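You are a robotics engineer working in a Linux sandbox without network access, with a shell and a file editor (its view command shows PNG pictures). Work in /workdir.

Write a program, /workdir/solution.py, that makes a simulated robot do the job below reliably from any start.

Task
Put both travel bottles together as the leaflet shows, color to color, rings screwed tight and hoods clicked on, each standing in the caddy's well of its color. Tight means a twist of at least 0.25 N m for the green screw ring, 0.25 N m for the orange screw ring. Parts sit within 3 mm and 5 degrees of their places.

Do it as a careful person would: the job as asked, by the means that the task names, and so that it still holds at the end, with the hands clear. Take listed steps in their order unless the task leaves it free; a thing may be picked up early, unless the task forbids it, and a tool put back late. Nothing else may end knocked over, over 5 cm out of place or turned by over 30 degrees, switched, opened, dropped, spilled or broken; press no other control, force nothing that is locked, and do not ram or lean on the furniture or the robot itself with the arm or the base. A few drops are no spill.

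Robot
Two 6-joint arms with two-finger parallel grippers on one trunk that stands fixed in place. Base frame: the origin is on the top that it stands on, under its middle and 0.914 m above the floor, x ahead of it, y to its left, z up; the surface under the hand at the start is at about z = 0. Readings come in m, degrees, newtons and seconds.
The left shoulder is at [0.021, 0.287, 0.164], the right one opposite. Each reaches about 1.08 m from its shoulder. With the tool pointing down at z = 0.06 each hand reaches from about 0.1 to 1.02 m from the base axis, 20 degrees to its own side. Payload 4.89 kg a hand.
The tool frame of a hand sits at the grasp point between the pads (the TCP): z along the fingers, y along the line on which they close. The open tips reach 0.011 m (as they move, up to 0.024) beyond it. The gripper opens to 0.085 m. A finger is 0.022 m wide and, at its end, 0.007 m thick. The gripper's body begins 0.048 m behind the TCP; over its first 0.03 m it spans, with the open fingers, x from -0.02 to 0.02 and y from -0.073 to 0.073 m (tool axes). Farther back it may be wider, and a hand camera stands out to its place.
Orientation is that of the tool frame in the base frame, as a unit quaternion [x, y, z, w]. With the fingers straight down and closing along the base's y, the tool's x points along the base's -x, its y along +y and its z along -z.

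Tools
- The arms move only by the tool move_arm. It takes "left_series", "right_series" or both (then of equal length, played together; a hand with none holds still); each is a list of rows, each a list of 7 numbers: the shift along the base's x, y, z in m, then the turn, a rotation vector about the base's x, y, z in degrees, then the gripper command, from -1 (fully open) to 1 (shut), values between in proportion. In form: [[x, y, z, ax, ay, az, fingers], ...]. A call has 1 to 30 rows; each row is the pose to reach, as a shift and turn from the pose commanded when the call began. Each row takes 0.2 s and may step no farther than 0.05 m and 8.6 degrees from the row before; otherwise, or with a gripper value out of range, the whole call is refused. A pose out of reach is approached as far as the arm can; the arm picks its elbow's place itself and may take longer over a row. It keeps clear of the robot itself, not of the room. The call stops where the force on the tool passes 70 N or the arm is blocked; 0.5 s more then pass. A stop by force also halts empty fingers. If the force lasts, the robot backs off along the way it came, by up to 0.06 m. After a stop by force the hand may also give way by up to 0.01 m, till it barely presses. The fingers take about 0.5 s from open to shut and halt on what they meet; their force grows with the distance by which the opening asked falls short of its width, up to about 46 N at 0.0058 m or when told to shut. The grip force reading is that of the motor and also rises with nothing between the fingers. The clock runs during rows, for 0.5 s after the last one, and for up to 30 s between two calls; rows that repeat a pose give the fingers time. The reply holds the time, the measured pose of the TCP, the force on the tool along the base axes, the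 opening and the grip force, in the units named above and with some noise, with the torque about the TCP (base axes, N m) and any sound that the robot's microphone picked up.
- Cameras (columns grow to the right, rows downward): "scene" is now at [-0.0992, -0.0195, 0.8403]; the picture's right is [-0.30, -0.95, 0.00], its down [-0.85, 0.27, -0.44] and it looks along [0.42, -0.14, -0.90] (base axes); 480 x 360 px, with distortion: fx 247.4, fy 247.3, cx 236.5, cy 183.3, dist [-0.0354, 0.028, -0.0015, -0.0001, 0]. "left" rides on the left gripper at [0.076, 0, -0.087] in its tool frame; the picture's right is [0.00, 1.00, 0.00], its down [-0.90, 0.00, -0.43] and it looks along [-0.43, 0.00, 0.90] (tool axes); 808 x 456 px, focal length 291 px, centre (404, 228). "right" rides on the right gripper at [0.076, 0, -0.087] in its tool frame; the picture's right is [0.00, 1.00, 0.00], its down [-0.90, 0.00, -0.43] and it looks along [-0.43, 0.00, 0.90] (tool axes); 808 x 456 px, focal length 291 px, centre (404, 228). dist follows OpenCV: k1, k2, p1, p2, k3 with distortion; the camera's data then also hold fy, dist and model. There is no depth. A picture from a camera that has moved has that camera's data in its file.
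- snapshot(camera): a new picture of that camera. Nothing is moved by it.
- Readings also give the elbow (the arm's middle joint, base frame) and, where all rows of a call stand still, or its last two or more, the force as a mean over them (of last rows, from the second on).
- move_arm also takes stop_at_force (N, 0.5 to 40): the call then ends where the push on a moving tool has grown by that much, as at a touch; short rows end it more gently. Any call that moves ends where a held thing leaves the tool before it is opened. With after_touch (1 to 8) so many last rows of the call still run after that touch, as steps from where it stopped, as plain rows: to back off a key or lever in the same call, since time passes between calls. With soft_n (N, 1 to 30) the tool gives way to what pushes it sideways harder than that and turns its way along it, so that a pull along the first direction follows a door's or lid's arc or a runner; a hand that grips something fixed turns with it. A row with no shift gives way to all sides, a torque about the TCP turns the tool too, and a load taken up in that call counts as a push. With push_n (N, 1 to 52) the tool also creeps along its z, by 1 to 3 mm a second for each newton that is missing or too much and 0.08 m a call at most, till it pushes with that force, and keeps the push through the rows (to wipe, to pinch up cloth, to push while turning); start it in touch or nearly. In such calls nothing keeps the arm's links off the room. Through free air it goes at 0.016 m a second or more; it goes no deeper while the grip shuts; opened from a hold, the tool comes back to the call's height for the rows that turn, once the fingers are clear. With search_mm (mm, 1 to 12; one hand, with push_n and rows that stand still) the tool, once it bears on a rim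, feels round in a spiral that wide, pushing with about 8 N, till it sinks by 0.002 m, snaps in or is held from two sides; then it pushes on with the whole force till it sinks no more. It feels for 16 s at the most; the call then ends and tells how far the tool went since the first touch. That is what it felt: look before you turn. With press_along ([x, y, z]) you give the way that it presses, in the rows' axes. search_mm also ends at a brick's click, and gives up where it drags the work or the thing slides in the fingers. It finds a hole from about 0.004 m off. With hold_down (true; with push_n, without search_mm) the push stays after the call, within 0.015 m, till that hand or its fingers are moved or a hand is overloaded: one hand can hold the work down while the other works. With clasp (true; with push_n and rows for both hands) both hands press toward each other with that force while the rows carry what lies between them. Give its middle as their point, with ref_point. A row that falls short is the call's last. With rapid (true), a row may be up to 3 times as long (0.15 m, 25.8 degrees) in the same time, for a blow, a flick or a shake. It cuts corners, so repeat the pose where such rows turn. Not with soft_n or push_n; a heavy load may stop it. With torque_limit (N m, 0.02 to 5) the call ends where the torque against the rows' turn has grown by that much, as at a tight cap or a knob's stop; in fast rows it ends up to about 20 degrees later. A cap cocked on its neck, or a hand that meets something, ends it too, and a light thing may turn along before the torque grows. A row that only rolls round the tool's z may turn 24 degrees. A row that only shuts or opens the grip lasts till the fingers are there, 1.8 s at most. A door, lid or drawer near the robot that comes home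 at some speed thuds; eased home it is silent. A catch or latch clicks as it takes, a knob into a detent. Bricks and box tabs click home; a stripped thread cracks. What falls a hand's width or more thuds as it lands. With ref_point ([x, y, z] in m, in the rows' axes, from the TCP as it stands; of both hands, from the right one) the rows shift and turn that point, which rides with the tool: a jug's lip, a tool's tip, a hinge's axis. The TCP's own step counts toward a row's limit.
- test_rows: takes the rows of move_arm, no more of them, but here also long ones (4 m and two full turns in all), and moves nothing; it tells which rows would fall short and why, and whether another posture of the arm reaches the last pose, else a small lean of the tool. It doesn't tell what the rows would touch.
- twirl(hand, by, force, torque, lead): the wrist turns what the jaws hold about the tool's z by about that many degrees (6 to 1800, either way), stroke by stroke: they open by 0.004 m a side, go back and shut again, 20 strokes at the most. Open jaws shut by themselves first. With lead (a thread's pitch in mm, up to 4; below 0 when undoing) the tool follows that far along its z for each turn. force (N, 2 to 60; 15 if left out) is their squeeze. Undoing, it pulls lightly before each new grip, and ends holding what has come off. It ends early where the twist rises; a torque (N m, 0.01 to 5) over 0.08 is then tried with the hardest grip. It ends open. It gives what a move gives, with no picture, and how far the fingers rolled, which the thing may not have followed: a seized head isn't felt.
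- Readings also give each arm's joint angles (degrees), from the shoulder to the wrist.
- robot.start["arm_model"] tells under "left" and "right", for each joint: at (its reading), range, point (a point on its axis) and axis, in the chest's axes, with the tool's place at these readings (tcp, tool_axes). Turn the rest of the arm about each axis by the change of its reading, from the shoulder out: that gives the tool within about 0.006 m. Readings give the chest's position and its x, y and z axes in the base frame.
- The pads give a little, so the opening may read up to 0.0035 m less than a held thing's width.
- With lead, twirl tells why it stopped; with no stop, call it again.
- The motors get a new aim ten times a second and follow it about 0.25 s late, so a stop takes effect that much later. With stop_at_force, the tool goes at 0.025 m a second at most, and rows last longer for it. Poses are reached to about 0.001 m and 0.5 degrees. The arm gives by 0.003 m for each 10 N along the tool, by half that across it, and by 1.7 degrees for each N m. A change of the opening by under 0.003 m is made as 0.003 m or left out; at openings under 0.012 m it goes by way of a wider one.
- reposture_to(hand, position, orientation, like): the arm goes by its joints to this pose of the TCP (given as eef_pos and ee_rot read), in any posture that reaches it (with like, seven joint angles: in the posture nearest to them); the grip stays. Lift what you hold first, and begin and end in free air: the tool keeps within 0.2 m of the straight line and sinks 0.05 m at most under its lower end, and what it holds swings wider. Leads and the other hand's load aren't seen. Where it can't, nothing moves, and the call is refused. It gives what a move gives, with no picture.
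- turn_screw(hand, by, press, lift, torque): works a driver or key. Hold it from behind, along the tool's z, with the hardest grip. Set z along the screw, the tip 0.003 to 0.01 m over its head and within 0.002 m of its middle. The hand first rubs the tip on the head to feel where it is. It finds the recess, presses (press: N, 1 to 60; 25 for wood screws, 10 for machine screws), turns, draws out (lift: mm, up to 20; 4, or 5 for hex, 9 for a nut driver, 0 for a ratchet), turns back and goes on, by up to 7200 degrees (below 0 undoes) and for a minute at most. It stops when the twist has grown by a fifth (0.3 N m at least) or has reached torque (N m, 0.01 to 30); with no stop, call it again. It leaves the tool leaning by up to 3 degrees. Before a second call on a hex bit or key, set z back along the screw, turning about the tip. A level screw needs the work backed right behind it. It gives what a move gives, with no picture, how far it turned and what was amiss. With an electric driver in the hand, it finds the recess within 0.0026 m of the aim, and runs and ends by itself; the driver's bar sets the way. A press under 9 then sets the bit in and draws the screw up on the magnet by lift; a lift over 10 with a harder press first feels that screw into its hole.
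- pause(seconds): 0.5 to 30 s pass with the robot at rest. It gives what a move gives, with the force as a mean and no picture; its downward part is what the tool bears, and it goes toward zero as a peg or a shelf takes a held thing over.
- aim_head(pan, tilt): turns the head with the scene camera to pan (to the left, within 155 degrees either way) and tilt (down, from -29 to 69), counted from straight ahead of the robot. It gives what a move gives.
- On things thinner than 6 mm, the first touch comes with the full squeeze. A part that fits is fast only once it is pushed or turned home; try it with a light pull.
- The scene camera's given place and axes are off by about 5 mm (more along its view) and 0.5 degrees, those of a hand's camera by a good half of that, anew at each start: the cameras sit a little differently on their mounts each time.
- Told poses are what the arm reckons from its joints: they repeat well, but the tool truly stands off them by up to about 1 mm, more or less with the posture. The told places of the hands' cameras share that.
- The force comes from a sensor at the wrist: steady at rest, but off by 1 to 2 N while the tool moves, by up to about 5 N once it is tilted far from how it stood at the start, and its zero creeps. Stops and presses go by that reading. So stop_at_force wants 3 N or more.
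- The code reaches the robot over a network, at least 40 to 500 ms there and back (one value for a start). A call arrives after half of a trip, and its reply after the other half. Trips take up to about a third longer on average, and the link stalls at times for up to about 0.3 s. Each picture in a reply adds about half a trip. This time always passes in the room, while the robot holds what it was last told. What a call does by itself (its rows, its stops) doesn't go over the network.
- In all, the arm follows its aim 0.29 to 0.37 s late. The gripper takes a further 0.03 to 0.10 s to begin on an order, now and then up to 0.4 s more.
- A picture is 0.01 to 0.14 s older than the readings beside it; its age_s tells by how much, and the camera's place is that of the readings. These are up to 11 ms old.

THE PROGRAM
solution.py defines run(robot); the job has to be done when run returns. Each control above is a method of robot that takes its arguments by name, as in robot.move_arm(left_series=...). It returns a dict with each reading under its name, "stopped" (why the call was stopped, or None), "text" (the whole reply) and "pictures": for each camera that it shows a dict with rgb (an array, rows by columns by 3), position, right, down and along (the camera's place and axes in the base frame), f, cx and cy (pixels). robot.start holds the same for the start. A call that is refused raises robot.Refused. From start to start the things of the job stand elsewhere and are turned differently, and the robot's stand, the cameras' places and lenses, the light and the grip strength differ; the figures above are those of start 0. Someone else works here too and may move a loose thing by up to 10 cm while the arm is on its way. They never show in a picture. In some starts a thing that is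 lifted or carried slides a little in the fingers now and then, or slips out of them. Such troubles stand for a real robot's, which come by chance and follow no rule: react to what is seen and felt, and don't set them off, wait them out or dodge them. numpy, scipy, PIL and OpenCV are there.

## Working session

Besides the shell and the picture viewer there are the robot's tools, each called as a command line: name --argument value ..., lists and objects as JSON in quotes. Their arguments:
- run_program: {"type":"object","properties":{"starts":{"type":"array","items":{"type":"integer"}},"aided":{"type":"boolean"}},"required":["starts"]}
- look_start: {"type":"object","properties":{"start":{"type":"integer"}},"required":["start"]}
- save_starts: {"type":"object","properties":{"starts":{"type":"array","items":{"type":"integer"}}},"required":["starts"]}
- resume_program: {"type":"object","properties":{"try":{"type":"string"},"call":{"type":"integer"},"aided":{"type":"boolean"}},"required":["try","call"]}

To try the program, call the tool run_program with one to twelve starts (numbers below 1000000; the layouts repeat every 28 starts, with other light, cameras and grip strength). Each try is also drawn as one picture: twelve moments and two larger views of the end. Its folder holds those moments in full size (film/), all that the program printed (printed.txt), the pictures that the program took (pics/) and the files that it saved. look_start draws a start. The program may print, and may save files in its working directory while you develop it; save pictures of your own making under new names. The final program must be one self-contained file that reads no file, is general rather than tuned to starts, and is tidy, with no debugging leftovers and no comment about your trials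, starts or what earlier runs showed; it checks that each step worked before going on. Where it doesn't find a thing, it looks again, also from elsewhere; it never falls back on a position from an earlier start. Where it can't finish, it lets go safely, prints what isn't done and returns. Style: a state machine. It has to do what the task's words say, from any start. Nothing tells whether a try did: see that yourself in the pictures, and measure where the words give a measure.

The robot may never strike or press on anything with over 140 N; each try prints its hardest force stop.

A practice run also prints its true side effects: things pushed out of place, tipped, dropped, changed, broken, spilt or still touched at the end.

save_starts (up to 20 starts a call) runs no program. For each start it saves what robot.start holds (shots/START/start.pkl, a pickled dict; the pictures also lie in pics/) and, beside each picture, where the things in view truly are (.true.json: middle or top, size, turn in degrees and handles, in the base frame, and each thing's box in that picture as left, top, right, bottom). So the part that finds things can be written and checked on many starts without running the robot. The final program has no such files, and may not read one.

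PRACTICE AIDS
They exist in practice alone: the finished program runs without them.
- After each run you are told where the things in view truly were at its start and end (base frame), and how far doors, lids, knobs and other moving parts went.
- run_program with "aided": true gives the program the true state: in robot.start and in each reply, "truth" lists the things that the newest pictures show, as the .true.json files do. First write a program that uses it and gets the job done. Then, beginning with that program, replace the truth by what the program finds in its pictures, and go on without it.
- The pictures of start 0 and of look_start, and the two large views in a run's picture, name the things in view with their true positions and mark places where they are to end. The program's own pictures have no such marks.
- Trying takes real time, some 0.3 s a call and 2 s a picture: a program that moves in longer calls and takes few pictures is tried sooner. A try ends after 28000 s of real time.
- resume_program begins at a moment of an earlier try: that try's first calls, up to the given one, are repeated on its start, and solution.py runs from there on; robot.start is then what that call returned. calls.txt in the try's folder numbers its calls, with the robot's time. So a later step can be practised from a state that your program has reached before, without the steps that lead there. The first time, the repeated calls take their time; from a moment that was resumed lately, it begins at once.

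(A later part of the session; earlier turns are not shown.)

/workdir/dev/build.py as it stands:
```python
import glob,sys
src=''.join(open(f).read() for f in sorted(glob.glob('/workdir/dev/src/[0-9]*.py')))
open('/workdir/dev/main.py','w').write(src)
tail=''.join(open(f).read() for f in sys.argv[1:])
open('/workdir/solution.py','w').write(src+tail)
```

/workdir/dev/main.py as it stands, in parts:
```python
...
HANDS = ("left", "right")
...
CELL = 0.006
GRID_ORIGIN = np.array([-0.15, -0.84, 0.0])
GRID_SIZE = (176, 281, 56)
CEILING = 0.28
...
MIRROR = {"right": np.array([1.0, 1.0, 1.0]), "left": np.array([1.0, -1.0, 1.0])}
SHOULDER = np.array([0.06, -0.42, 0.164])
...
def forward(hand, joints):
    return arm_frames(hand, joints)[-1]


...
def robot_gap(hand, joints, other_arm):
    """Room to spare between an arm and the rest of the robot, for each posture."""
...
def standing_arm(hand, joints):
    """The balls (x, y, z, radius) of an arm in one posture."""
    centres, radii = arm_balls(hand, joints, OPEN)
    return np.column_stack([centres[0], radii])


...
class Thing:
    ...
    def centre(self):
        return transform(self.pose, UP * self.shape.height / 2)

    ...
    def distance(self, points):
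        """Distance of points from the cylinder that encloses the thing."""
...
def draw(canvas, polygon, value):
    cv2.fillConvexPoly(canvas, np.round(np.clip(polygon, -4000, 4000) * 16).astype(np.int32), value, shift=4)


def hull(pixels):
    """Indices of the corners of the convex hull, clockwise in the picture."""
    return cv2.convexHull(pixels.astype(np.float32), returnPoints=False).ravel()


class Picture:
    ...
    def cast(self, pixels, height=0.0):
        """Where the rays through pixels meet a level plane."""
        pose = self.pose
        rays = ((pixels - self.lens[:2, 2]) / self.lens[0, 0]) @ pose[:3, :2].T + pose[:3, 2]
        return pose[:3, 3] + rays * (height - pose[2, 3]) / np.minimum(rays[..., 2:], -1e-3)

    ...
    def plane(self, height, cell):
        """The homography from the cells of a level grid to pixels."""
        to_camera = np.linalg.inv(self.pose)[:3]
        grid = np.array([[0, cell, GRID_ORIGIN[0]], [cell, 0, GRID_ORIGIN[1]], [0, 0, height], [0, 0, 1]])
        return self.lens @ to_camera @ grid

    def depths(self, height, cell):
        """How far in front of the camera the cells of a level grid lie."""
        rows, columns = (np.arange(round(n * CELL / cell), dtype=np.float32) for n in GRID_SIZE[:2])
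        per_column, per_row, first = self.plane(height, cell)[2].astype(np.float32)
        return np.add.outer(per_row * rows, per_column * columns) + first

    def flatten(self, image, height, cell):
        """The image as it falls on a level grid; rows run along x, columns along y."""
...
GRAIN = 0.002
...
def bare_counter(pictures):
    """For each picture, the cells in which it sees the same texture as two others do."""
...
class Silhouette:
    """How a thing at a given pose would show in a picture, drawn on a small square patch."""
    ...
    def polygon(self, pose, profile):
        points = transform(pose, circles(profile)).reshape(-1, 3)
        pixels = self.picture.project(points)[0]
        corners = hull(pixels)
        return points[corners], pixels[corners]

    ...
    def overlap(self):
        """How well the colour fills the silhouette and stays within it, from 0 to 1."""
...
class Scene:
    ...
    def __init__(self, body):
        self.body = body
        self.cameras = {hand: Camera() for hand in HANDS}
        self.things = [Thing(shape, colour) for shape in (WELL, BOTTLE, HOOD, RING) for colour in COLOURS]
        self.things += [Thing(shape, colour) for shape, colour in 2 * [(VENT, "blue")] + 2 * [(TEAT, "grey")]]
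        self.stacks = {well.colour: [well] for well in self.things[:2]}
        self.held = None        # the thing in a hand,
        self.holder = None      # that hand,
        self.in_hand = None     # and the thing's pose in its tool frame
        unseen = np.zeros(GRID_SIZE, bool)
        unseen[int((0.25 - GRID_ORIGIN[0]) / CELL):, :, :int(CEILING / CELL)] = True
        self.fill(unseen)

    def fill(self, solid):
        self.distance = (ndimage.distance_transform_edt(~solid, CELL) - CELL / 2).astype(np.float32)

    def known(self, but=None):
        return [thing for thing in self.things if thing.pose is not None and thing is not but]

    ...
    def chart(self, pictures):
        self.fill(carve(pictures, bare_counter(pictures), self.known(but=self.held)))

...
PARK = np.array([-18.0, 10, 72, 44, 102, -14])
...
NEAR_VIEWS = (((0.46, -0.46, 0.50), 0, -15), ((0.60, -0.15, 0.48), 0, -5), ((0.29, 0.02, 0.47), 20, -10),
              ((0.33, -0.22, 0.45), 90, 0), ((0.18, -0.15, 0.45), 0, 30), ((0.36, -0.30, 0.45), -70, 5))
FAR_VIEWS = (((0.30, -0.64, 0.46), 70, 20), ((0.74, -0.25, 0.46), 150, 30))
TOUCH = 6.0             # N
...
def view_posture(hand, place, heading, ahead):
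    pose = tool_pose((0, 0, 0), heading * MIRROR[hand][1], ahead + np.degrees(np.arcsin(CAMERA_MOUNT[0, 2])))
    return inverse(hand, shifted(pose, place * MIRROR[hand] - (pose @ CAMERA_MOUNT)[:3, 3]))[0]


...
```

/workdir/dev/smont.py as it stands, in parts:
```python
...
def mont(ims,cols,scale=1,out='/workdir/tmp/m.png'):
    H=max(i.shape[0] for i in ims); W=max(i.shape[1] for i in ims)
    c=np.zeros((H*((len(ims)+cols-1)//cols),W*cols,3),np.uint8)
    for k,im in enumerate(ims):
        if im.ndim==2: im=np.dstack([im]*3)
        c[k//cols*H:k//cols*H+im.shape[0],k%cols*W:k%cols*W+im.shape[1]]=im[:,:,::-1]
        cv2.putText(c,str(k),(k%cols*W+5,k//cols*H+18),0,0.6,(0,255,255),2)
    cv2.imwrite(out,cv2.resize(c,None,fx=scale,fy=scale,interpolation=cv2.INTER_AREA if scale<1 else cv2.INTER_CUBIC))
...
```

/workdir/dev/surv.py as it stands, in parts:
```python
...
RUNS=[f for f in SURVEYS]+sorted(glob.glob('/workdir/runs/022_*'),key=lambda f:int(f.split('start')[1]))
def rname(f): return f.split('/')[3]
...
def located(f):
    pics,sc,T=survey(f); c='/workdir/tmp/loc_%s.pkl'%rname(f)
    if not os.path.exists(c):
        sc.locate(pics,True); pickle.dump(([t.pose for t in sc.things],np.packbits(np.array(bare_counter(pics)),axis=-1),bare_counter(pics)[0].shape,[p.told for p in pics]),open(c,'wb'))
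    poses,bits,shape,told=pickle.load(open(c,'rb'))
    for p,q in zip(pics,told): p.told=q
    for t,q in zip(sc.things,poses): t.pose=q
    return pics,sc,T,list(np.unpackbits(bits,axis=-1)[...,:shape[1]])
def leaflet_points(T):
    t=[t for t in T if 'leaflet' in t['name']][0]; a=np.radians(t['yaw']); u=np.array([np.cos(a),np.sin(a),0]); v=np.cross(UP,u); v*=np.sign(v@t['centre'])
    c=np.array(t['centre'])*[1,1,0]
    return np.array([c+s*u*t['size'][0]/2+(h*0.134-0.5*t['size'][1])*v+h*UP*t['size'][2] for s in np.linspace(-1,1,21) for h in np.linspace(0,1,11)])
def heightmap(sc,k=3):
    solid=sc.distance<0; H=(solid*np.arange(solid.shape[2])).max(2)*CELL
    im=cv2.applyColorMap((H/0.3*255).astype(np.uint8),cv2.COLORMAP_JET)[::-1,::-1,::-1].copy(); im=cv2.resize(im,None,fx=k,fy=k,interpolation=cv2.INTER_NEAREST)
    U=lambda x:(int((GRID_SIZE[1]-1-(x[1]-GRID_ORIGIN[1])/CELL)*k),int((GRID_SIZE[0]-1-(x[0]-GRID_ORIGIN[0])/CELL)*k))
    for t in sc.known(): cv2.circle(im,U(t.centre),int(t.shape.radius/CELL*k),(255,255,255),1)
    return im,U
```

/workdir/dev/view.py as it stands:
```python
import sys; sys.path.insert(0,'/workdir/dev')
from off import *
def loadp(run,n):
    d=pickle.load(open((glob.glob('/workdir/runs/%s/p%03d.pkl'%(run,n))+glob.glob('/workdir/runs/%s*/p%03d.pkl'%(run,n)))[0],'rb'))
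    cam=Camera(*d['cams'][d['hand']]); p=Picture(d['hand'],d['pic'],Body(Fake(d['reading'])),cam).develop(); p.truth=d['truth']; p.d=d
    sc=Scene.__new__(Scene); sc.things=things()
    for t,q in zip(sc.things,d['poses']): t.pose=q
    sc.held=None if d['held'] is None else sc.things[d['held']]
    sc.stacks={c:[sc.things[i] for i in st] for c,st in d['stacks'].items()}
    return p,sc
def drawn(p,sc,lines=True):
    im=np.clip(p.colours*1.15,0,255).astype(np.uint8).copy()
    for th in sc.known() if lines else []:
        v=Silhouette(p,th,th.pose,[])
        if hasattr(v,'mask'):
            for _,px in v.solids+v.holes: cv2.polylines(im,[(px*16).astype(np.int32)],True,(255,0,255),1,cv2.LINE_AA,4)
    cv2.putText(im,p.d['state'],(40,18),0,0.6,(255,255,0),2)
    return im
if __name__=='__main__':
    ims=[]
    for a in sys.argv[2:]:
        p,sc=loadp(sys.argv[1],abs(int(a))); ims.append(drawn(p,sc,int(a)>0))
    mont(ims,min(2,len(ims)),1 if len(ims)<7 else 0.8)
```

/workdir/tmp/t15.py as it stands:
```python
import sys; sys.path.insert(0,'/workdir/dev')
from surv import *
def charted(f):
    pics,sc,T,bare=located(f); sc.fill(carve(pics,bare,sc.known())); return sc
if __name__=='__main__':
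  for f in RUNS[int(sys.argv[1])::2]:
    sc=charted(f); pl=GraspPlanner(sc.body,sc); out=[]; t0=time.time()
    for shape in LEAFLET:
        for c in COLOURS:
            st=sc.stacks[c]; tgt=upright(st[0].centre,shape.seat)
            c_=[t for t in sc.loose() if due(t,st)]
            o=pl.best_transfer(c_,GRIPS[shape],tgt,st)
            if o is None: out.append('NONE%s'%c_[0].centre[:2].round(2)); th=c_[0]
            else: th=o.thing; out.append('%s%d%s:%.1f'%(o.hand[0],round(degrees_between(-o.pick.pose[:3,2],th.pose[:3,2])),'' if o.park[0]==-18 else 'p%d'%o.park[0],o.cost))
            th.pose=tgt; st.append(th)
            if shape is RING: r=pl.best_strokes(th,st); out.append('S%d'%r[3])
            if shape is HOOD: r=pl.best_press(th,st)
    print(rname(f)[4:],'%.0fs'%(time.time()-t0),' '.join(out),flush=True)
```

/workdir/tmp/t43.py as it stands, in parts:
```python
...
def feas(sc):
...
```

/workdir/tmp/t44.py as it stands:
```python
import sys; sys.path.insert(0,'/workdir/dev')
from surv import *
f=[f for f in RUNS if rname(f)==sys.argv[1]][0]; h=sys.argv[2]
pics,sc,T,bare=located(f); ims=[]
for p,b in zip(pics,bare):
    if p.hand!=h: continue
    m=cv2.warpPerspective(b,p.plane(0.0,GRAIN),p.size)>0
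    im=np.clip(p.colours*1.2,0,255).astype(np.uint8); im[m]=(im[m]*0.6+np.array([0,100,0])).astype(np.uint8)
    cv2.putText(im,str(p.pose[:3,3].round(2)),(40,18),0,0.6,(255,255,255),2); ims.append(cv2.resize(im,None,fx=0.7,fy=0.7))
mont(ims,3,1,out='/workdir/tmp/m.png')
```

```bash
cd /workdir && export OMP_NUM_THREADS=1; (python3 tmp/t42.py 0 > tmp/o0 & python3 tmp/t42.py 1 > tmp/o1; wait); cat tmp/o0 tmp/o1; (python3 tmp/t43.py old 017_start0 018_start21 018_start1 022_start1 018_start8 022_start12 > tmp/o0 & python3 tmp/t43.py grow3 017_start0 018_start21 018_start1 022_start1 018_start8 022_start12 > tmp/o1; wait); cat tmp/o0 tmp/o1
```

```text
017_start0   old 24 | old5 24 | er  1 | grow3  2 | grow5  1
018_start3   old  6 | old5  6 | er  1 | grow3  1 | grow5  1
018_start5   old  9 | old5  9 | er  2 | grow3  2 | grow5  2
018_start7   old 19 | old5 19 | er 12 | grow3 12 | grow5 12
018_start11  old 10 | old5 10 | er  4 | grow3  4 | grow5  4
018_start21  old 12 | old5 12 | er  5 | grow3  5 | grow5  5
018_start26  old 23 | old5 23 | er 23 | grow3 21 | grow5 21
022_start1   old 18 | old5 18 | er 11 | grow3 11 | grow5 11
022_start3   old 23 | old5 23 | er  8 | grow3  8 | grow5  8
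022_start5   old 16 | old5 16 | er  9 | grow3  9 | grow5  9
022_start7   old 30 | old5 30 | er 12 | grow3 12 | grow5 12
022_start10  old 16 | old5 16 | er  9 | grow3  6 | grow5  6
022_start19  old 23 | old5 23 | er 23 | grow3 21 | grow5 21
018_start1   old 19 | old5 19 | er 11 | grow3 11 | grow5 11
018_start4   old 22 | old5 22 | er 12 | grow3 12 | grow5  9
018_start6   old 20 | old5 20 | er 14 | grow3 14 | grow5 14
018_start8   old 56 | old5 56 | er 49 | grow3 49 | grow5 46
018_start19  old 21 | old5 21 | er 21 | grow3 21 | grow5 21
018_start25  old 26 | old5 26 | er  6 | grow3  6 | grow5  6
022_start0   old 28 | old5 28 | er  7 | grow3  7 | grow5  7
022_start2   old 13 | old5 13 | er  6 | grow3  6 | grow5  6
022_start4   old 42 | old5 42 | er 12 | grow3 17 | grow5 13
022_start6   old 20 | old5 20 | er 13 | grow3 13 | grow5 13
022_start9   old 40 | old5 40 | er 33 | grow3 20 | grow5 12
022_start12  old 26 | old5 26 | er 25 | grow3 23 | grow5 23
017_start0 old r45:5.4 r0:0.5 r0:0.5 r15:2.9 r0:0.6 l15:1.7 r15:1.6 S170 r0:0.7 S170 r15:1.3 l15:1.1
018_start21 old r0:0.7 l0:0.7 r0:0.4 l15:1.1 r0:0.4 l30:2.2 r0:0.6 S170 l30:2.4 S169 l0:0.7 l0:0.8
018_start1 old l0:0.7 l15:1.3 r0:0.5 l0:0.5 l0:0.8 l15:1.2 l0:0.7 S100 r45:4.2 S170 r0:1.4 l0:0.7
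022_start1 old l0:0.6 l15:1.3 l0:0.5 r0:0.4 l0:0.7 l15:1.2 l0:0.6 S170 l15:3.1 S170 r0:1.4 l0:0.7
018_start8 old r15:1.3 r0:0.5 l0:0.3 r0:0.6 r0:0.7 l15:1.6 r0:0.6 S170 r0:0.5 S169 r0:0.7 l15:1.1
022_start12 old r0:0.4 r0:0.5 r0:0.3 r0:0.6 l0:0.6 r30:2.3 r0:0.7 S169 l0:0.7 S170 r15:1.4 l0:0.5
017_start0 grow3 NONE[ 0.17 -0.49] r0:0.5 r0:0.5 r30:5.1 r0:0.6 l15:1.7 l15:1.9 S170 r0:0.7 S170 r15:1.3 l15:1.1
018_start21 grow3 l0:0.7 l0:0.7 r0:0.4 l15:1.2 r0:0.4 l30:2.2 r0:0.6 S170 l30:2.5 S169 l0:0.7 l0:0.8
018_start1 grow3 l15:1.2 l15:1.3 r15:1.0 l0:0.5 r15:1.1 l15:1.2 l15:1.2 S90 r45p20:4.1 S170 r15:1.6 l0:0.7
022_start1 grow3 l0:0.6 l15:1.3 l0:0.5 r0:0.4 l0:0.7 l15:1.2 l0:0.6 S170 r45p20:4.0 S170 r0:1.4 l0:0.7
018_start8 grow3 r15:1.3 r0:0.5 l0:0.4 r0:0.6 r0:0.7 l15:1.6 r0:0.6 S170 r0:0.5 S169 l15:3.5 l15:1.2
022_start12 grow3 r0:0.4 r0:0.5 r0:0.3 r0:0.6 l0:0.6 r30:2.3 r0:0.7 S169 l0:0.7 S170 r15:1.4 l0:0.5
```

View /workdir/tmp/m_grow3.png

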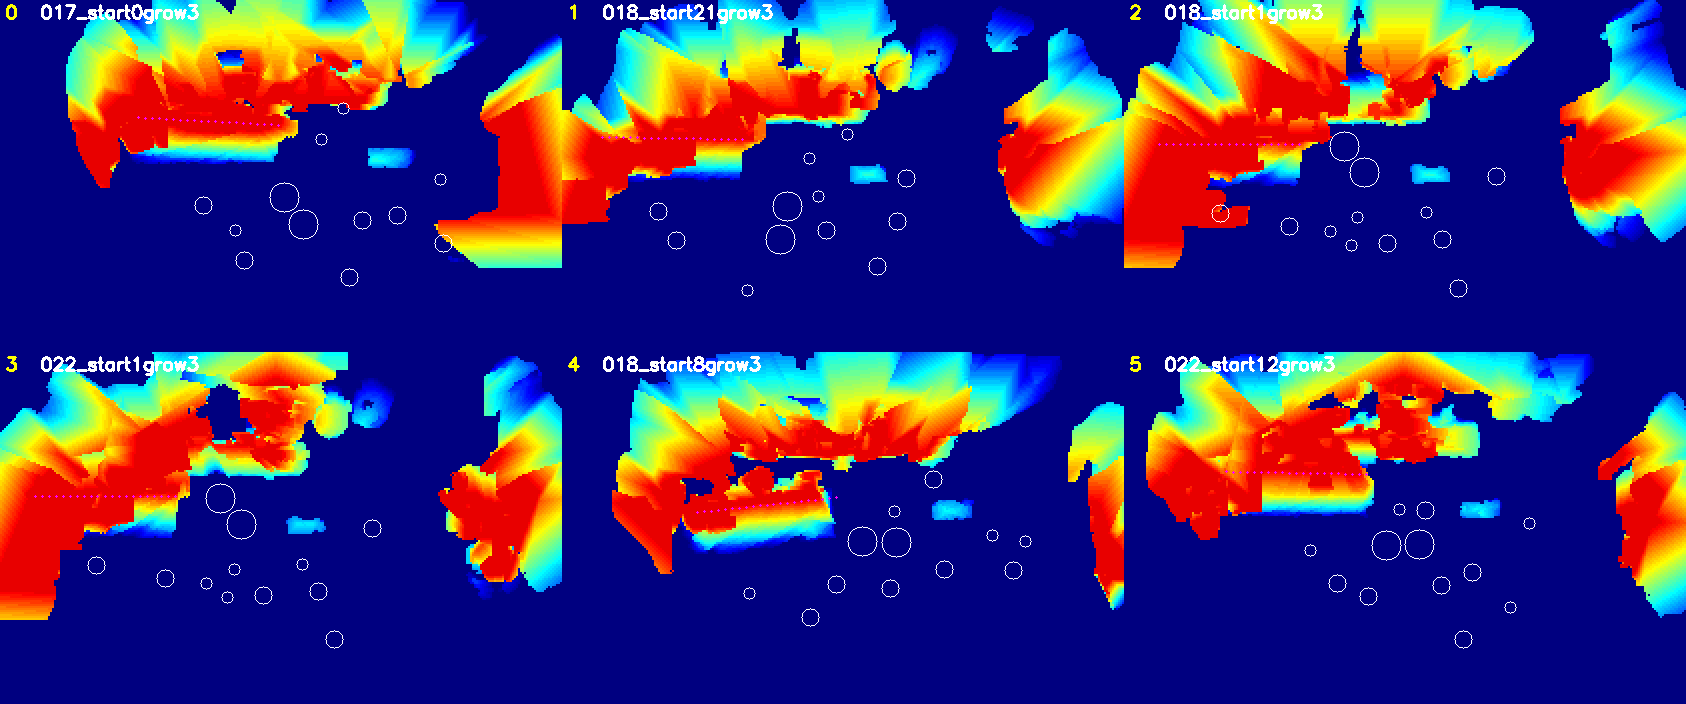

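```bash
cd /workdir && cat > dev/src/32_carve.py <<'E'
def lines_of_sight(picture, bare, things):
    """For each pixel, the depth up to which the way is seen to be free."""
    sight = 9.0 * cv2.warpPerspective(bare, picture.plane(0.0, GRAIN), picture.size).astype(np.float32)
    pixels = np.dstack(np.meshgrid(*map(np.arange, picture.size)))
    sight[picture.cast(pixels)[..., 0] < GRID_ORIGIN[0]] = 0
    for thing in things:
        view = Silhouette(picture, thing, thing.pose, things)
        if view.usable and view.overlap() > 0.65:
            wider = 1000 * thing.shape.radius + 7
            _, pixels = view.polygon(thing.pose, [(wider, -3), (wider, 1000 * thing.shape.height + 3)])
            patch = np.zeros_like(sight)
            draw(patch, pixels, view.depth + thing.shape.radius)
            sight = np.maximum(sight, patch)
    sight[picture.robot_depth == 0] = 0
    return sight


def carve(pictures, counter, things):
    """The cells up to CEILING that no picture looks through, to the counter or to a known thing."""
    free, well_free, in_view = np.zeros((3, *GRID_SIZE), np.uint8)
    for picture, bare in zip(pictures, counter):
        sight = lines_of_sight(picture, bare, things)
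        for layer in range(int(CEILING / CELL)):
            height = layer * CELL
            through = np.uint8(picture.flatten(sight, height, CELL) > np.abs(picture.depths(height, CELL)))
            free[..., layer] += through
            well_free[..., layer] += cv2.erode(through, None) if height > 0.08 else through
            in_view[..., layer] += picture.flatten(picture.robot_depth, height, CELL) > 8
    cells = np.argwhere((well_free == 0) & (in_view >= 2))
    points = GRID_ORIGIN + CELL * cells
    explained = points[:, 0] < 0.12
    for hand in HANDS:
        explained |= np.linalg.norm((points - SHOULDER * MIRROR[hand])[:, :2], axis=1) < 0.09
    for thing in things:
        explained |= thing.distance(points) < 0.008
    doubtful = np.zeros(GRID_SIZE, bool)
    doubtful[tuple(cells[~explained].T)] = True
    solid = ndimage.binary_opening(doubtful & (free == 0), np.ones((2, 2, 2)))

    # Whatever is there stands on the counter and overhangs its foot only so far.
    seen = np.argwhere(np.max(counter, axis=0))[::7, ::-1] * GRAIN / CELL
    top = np.zeros(GRID_SIZE[:2], np.uint8)
    draw(top, seen[hull(seen)], 1)
    feet = solid[..., 1] & solid[..., 4] & ndimage.binary_erosion(top, iterations=5)
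    overhang = 0.015 + 0.35 * CELL * np.arange(GRID_SIZE[2])
    solid &= ndimage.distance_transform_edt(~feet, CELL)[..., None] < overhang
    lumps = ndimage.label(solid)[0]
    solid &= np.isin(lumps, lumps[..., :5])
    # The edge of a thin sheet slips between the cells, so the lumps grow where there is doubt.
    return ndimage.binary_dilation(solid, np.ones((3, 3, 3)), 3, doubtful)


E
python3 - <<'E'
p='/workdir/dev/src/50_job.py'; s=open(p).read()
s=s.replace("FAR_VIEWS = (((0.30, -0.64, 0.46), 70, 20), ((0.74, -0.25, 0.46), 150, 30))","FAR_VIEWS = (((0.48, -0.66, 0.49), 0, -15), ((0.30, -0.64, 0.46), 70, 20), ((0.74, -0.25, 0.46), 150, 30))")
open(p,'w').write(s)
E
python3 dev/build.py dev/tail_log.py; export OMP_NUM_THREADS=1
python3 - <<'E'
import sys; sys.path.insert(0,'/workdir/dev')
from main import *
for v in NEAR_VIEWS+FAR_VIEWS:
    q=view_posture('right',*v); print(q.round(0),forward('right',q)[0,:3,3].round(2),robot_gap('right',q,standing_arm('left',PARK)).round(3))
E
(python3 tmp/t15.py 0 > tmp/o0 2>&1 & python3 tmp/t15.py 1 > tmp/o1 2>&1; wait); cat tmp/o0 tmp/o1
```

```text
[-18.  10.  72.  44. 102. -14.] [ 0.46 -0.46  0.38] [0.041]
[11. 39. 32. 41. 84. 10.] [ 0.62 -0.15  0.37] [0.074]
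[40. 18. 67. 51. 78. 17.] [0.3  0.02 0.36] [0.079]
[ 33. -11. 101.  75. 111. -54.] [ 0.33 -0.19  0.34] [0.027]
[ 32. -27. 108.  85.  92.  32.] [ 0.26 -0.15  0.37] [0.066]
[-23. -24. 108.  70.  75.  46.] [ 0.37 -0.34  0.34] [0.082]
[-35.  19.  63.  48. 112. -28.] [ 0.48 -0.66  0.37] [0.021]
[ -53.  -30.  110.   83.   95. -123.] [ 0.32 -0.58  0.37] [0.064]
[   6.   22.   58.   76.   87. -144.] [ 0.67 -0.21  0.38] [0.071]
start0 16s NONE[ 0.17 -0.49] r0:0.5 r0:0.5 r30:5.1 r0:0.6 l15:1.7 l15:1.9 S170 r0:0.7 S170 r15:1.3 l15:1.1
start3 11s l0:0.5 r0:0.5 r0:0.7 r0:0.7 r0:0.5 r0:0.6 l0:0.6 S170 r0:0.5 S170 r30:2.4 r15:0.9
start5 8s r15:1.3 r0:0.6 l0:0.4 r15:1.1 r0:0.6 l30:2.6 r30:2.3 S170 l0:0.9 S170 r15:1.5 r0:0.6
start7 9s r0:0.5 r0:0.5 r0:0.5 r0:0.8 r30:2.3 l30:2.2 r30:2.3 S170 l0:0.5 S170 r15:1.2 r0:0.7
start11 10s r0:0.5 l0:0.7 l0:0.4 r15:0.9 r0:0.5 l15:1.2 l0:0.5 S170 l15:1.4 S169 r15:1.5 l15:1.1
start21 9s l0:0.7 l0:0.7 r0:0.4 l15:1.2 r0:0.4 l30:2.2 r0:0.6 S170 l30:2.5 S169 l0:0.7 l0:0.8
start26 11s r0:0.6 l0:0.8 r0:0.4 l0:0.4 r0:0.6 l15:1.4 r0:0.7 S170 l0:0.8 S170 r30:2.1 r0:0.6
start1 25s l0:0.6 l15:1.3 l0:0.5 r0:0.4 l0:0.7 l15:1.2 l0:0.6 S170 r45p20:4.0 S170 r0:1.4 l0:0.7
start3 12s l0:0.5 r0:0.5 l0:0.7 r0:0.6 r0:0.5 r0:0.6 l0:0.5 S170 r0:0.5 S170 r30:2.4 r0:0.4
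start5 9s r15:1.3 r0:0.6 l0:0.4 r15:1.1 r0:0.6 l30:2.6 r30:2.3 S170 l0:0.9 S170 r15:1.5 r0:0.6
start7 9s r0:0.5 r0:0.5 r0:0.5 r0:0.6 r30:2.1 l30:2.2 r30:2.3 S169 l0:0.5 S170 r15:1.2 r0:0.7
start10 11s r0:0.4 r0:0.5 r0:0.4 r0:0.5 r0:0.8 r15:1.3 l15:1.2 S170 l15:2.1 S169 r15:1.4 r15:1.3
start19 10s l0:0.5 l0:0.6 r30:2.2 r75:7.6 l15:1.2 l15:1.8 r0:0.7 S169 l15:1.4 S169 r0:0.5 l0:0.7
start1 18s l15:1.2 l15:1.3 r15:1.0 l0:0.5 r15:1.1 l15:1.2 l15:1.2 S90 r45p20:4.1 S170 r15:1.6 l0:0.7
start4 14s l0:0.5 l0:0.8 r0:0.4 r0:0.4 r0:0.5 r30:3.2 r15:1.2 S170 l30:2.4 S169 l30:2.2 r0:0.6
start6 9s l0:0.4 l30:2.5 l0:0.4 r15:2.6 r0:0.6 r15:1.2 l30:2.1 S160 l30:2.2 S169 r30:2.3 l15:1.2
start8 11s r15:1.3 r0:0.5 l0:0.4 r0:0.6 r0:0.7 l15:1.6 r0:0.6 S170 r0:0.5 S169 l15:3.5 l15:1.2
start19 10s l0:0.5 l0:0.6 r30:2.2 r75:7.6 l15:1.2 l15:1.8 r0:0.7 S169 l15:1.4 S170 r0:0.5 l0:0.7
start25 11s r0:0.4 l0:0.7 r0:0.4 r15:1.4 l0:1.1 l15:1.4 l0:0.5 S170 l30:4.2 S169 r0:0.7 r15:2.0
start0 11s r30:2.7 r0:0.5 r0:0.5 r15:5.3 r0:0.6 r0:0.7 r15:1.3 S170 r0:0.6 S170 r15:1.3 l15:1.1
Traceback (most recent call last):
  File "/workdir/tmp/t15.py", line 16, in <module>
    if shape is RING: r=pl.best_strokes(th,st); out.append('S%d'%r[3])
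                        ~~~~~~~~~~~~~~~^^^^^^^
  File "/workdir/dev/main.py", line 1412, in best_strokes
    return self.cheapest(options, f"no hand has room to turn the {ring}")
           ~~~~~~~~~~~~~^^^^^^^^^^^^^^^^^^^^^^^^^^^^^^^^^^^^^^^^^^^^^^^^^
  File "/workdir/dev/main.py", line 1425, in cheapest
    raise Trouble(complaint)
main.Trouble: no hand has room to turn the green ring
```

```bash
cd /workdir && export OMP_NUM_THREADS=1; cat > tmp/t46.py <<'E'
import sys; sys.path.insert(0,'/workdir/dev'); sys.path.insert(0,'/workdir/tmp')
from surv import *
from t43 import feas
ims=[]
for name in sys.argv[1:]:
    f=[f for f in RUNS if rname(f)==name][0]
    pics,sc,T,bare=located(f); sc.fill(carve(pics,bare,sc.known())); L=leaflet_points(T)
    im,U=heightmap(sc,3)
    for x in L[10::11]: cv2.circle(im,U(x),1,(255,0,255),-1)
    cv2.putText(im,name,(40,18),0,0.6,(255,255,255),2); ims.append(im)
    print(name,[s[0].centre.round(3) for s in sc.stacks.values()],feas(sc),flush=True)
mont(ims,2,1,out='/workdir/tmp/m.png')
E
python3 tmp/t46.py 022_start2 022_start4 022_start6 022_start9 022_start12 022_start0; python3 tmp/t44.py 022_start2 left; cp tmp/m.png tmp/m2.png; python3 tmp/t46.py 022_start2 022_start0 >/dev/null
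```

```text
022_start2 [array([ 0.547, -0.02 ,  0.019]), array([ 0.45 , -0.044,  0.019])] NONE[ 0.51 -0.4 ] r0:0.4 l15:4.6 r0:1.2 l15:4.6 l0:0.7 NONE[ 0.23 -0.24] NOROOM l15:1.5 S170 NONE[ 0.29 -0.12] NOROOM r0:0.7
022_start4 [array([ 0.257, -0.053,  0.019]), array([ 0.354, -0.08 ,  0.019])] l0:0.5 l0:0.8 r0:0.4 r0:0.4 r0:0.5 r30:6.1 r15:1.2 S169 l30:2.4 S170 r15:1.4 r0:0.6
022_start6 [array([ 0.27 , -0.055,  0.019]), array([0.193, 0.01 , 0.019])] l0:0.4 l30:2.5 l0:0.4 r15:1.5 r0:0.6 r15:1.2 l30:2.1 S170 l30:2.2 S170 r30:2.3 l15:1.2
022_start9 [array([ 0.236, -0.011,  0.019]), array([ 0.156, -0.07 ,  0.019])] r0:0.4 l0:0.9 r0:0.4 r0:0.5 l0:0.6 r30:3.3 l0:0.6 S169 r0:0.6 S169 r15:1.9 r0:0.6
022_start12 [array([0.32 , 0.052, 0.019]), array([ 0.322, -0.048,  0.019])] r0:0.4 r0:0.5 r0:0.3 r0:0.6 l0:0.6 r30:2.3 r0:0.7 S169 l0:0.7 S170 r15:1.4 l0:0.5
022_start0 [array([ 0.226, -0.072,  0.019]), array([ 0.308, -0.013,  0.019])] r30:2.7 r0:0.5 r0:0.5 r15:5.3 r0:0.6 r0:0.7 r15:1.3 S170 r0:0.6 S170 r15:1.3 l15:1.1
```

View /workdir/tmp/m.png

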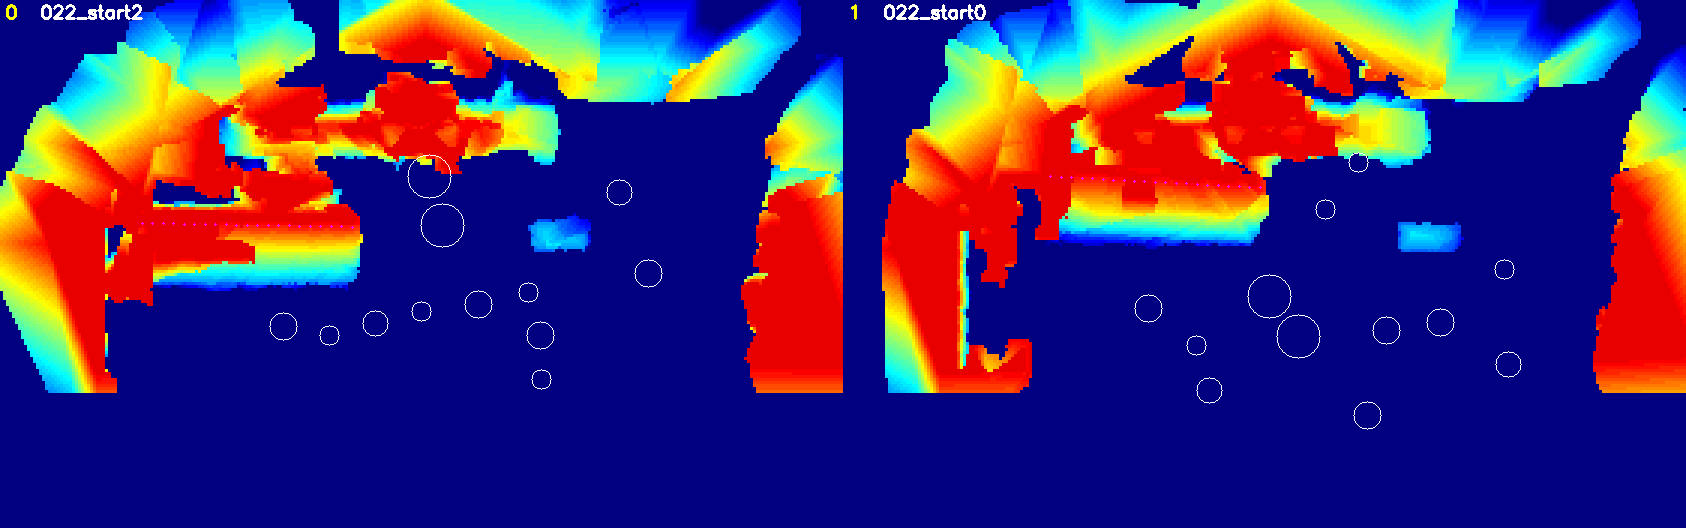

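View /workdir/tmp/m2.png

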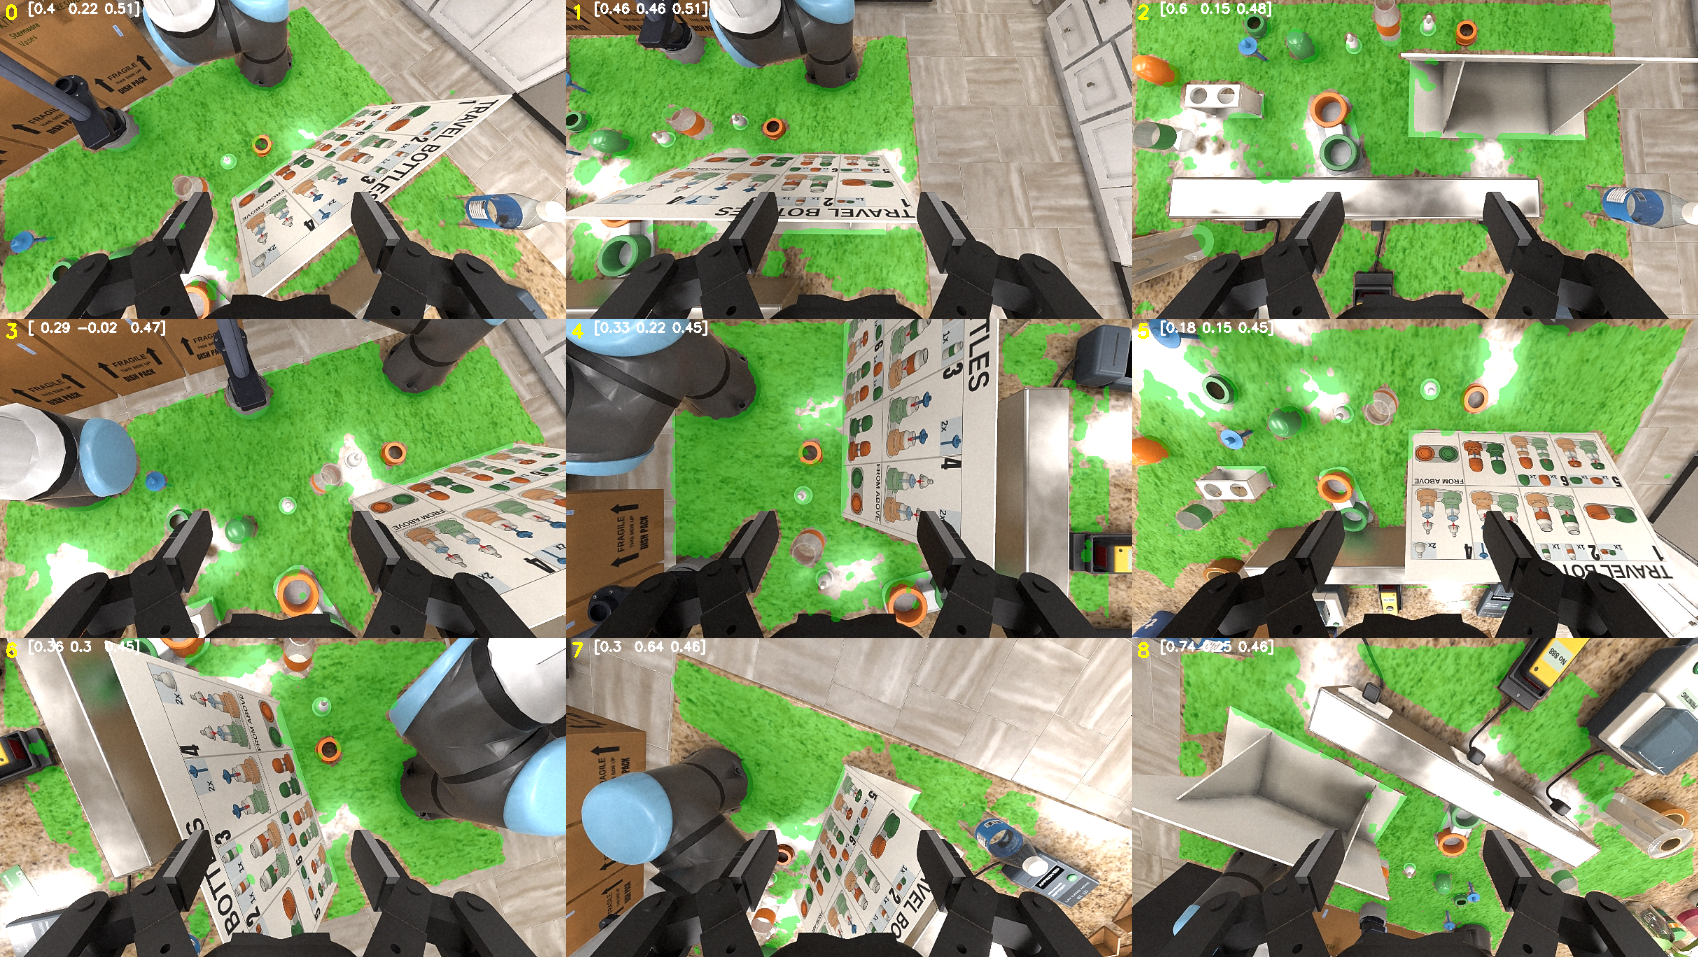

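```bash
cd /workdir && cat > dev/src/32_carve.py <<'E'
def lines_of_sight(picture, bare, things):
    """For each pixel, the depth up to which the way is seen to be free."""
    sight = 9.0 * cv2.warpPerspective(bare, picture.plane(0.0, GRAIN), picture.size).astype(np.float32)
    pixels = np.dstack(np.meshgrid(*map(np.arange, picture.size)))
    sight[picture.cast(pixels)[..., 0] < GRID_ORIGIN[0]] = 0
    for thing in things:
        view = Silhouette(picture, thing, thing.pose, things)
        if view.usable and view.overlap() > 0.65:
            wider = 1000 * thing.shape.radius + 7
            _, pixels = view.polygon(thing.pose, [(wider, -3), (wider, 1000 * thing.shape.height + 3)])
            patch = np.zeros_like(sight)
            draw(patch, pixels, view.depth + thing.shape.radius)
            sight = np.maximum(sight, patch)
    sight[picture.robot_depth == 0] = 0
    return sight


class Carving:
    """Which cells up to CEILING the pictures look through, to the counter or to a known thing."""

    def __init__(self):
        self.free, self.well_free, self.in_view = np.zeros((3, *GRID_SIZE), np.int16)
        self.counter = np.zeros(GRID_SIZE[:2], np.uint8)

    def add(self, pictures, bare_cells, things):
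        seen = np.argwhere(np.max(bare_cells, axis=0))[::7, ::-1] * GRAIN / CELL
        draw(self.counter, seen[hull(seen)], 1)
        for picture, bare in zip(pictures, bare_cells):
            sight = lines_of_sight(picture, bare, things)
            for layer in range(int(CEILING / CELL)):
                height = layer * CELL
                depths = np.abs(picture.depths(height, CELL))
                through = np.uint8(picture.flatten(sight, height, CELL) > depths)
                self.free[..., layer] += through
                self.well_free[..., layer] += cv2.erode(through, None) if height > 0.08 else through
                self.in_view[..., layer] += picture.flatten(picture.robot_depth, height, CELL) > 8

    def solid(self, things):
        """The cells that something other than the robot and the things may fill."""
        cells = np.argwhere((self.well_free == 0) & (self.in_view >= 2))
        points = GRID_ORIGIN + CELL * cells
        explained = points[:, 0] < 0.12
        for hand in HANDS:
            explained |= np.linalg.norm((points - SHOULDER * MIRROR[hand])[:, :2], axis=1) < 0.09
        for thing in things:
            explained |= thing.distance(points) < 0.008
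        doubtful = np.zeros(GRID_SIZE, bool)
        doubtful[tuple(cells[~explained].T)] = True
        solid = ndimage.binary_opening(doubtful & (self.free == 0), np.ones((2, 2, 2)))

        # Whatever is there stands on the counter and overhangs its foot only so far.
        feet = solid[..., 1] & solid[..., 4] & ndimage.binary_erosion(self.counter, iterations=5)
        overhang = 0.015 + 0.35 * CELL * np.arange(GRID_SIZE[2])
        solid &= ndimage.distance_transform_edt(~feet, CELL)[..., None] < overhang
        lumps = ndimage.label(solid)[0]
        solid &= np.isin(lumps, lumps[..., :5])
        # The edge of a thin sheet slips between the cells, so the lumps grow where there is doubt.
        return ndimage.binary_dilation(solid, np.ones((3, 3, 3)), 3, doubtful)


E
python3 - <<'E'
p='/workdir/dev/src/50_job.py'; s=open(p).read()
s=s.replace("FAR_VIEWS = (((0.48, -0.66, 0.49), 0, -15), ((0.30, -0.64, 0.46), 70, 20), ((0.74, -0.25, 0.46), 150, 30))","FAR_VIEWS = (((0.48, -0.66, 0.49), 0, -15), ((0.30, -0.64, 0.46), 70, 20),\n             ((0.74, -0.36, 0.46), 145, 25), ((0.75, -0.07, 0.46), 175, 15))")
open(p,'w').write(s)
p='/workdir/dev/src/35_scene.py'; s=open(p).read()
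s=s.replace('''        self.fill(carve(pictures, bare_counter(pictures), self.known(but=self.held)))''','''        things = self.known(but=self.held)
        self.carving.add(pictures, bare_counter(pictures), things)
        self.fill(self.carving.solid(things))''')
s=s.replace('''        unseen = np.zeros(GRID_SIZE, bool)''','''        self.carving = Carving()
        unseen = np.zeros(GRID_SIZE, bool)''')
open(p,'w').write(s)
p='/workdir/dev/surv.py'; s=open(p).read()
s+='''
def carve(pics,bare,things):
    c=Carving(); c.add(pics,bare,things); return c.solid(things)
'''
open(p,'w').write(s)
E
python3 dev/build.py dev/tail_log.py; python3 - <<'E'
import sys; sys.path.insert(0,'/workdir/dev')
from main import *
for v in NEAR_VIEWS+FAR_VIEWS:
    q=view_posture('right',*v); print(q.round(0),forward('right',q)[0,:3,3].round(2),robot_gap('right',q,standing_arm('left',PARK)).round(3))
E
OMP_NUM_THREADS=1 python3 tmp/t46.py 022_start12
```

```text
[-18.  10.  72.  44. 102. -14.] [ 0.46 -0.46  0.38] [0.041]
[11. 39. 32. 41. 84. 10.] [ 0.62 -0.15  0.37] [0.074]
[40. 18. 67. 51. 78. 17.] [0.3  0.02 0.36] [0.079]
[ 33. -11. 101.  75. 111. -54.] [ 0.33 -0.19  0.34] [0.027]
[ 32. -27. 108.  85.  92.  32.] [ 0.26 -0.15  0.37] [0.066]
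[-23. -24. 108.  70.  75.  46.] [ 0.37 -0.34  0.34] [0.082]
[-35.  19.  63.  48. 112. -28.] [ 0.48 -0.66  0.37] [0.021]
[ -53.  -30.  110.   83.   95. -123.] [ 0.32 -0.58  0.37] [0.064]
[  -3.   17.   67.   84.   90. -148.] [ 0.68 -0.32  0.37] [0.068]
[  20.   26.   59.   94.   94. -155.] [ 0.69 -0.06  0.36] [0.064]
022_start12 [array([0.32 , 0.052, 0.019]), array([ 0.322, -0.048,  0.019])] r0:0.4 r0:0.5 r0:0.3 r0:0.6 l0:0.6 r30:2.3 r0:0.7 S169 l0:0.7 S170 r15:1.4 l0:0.5
```

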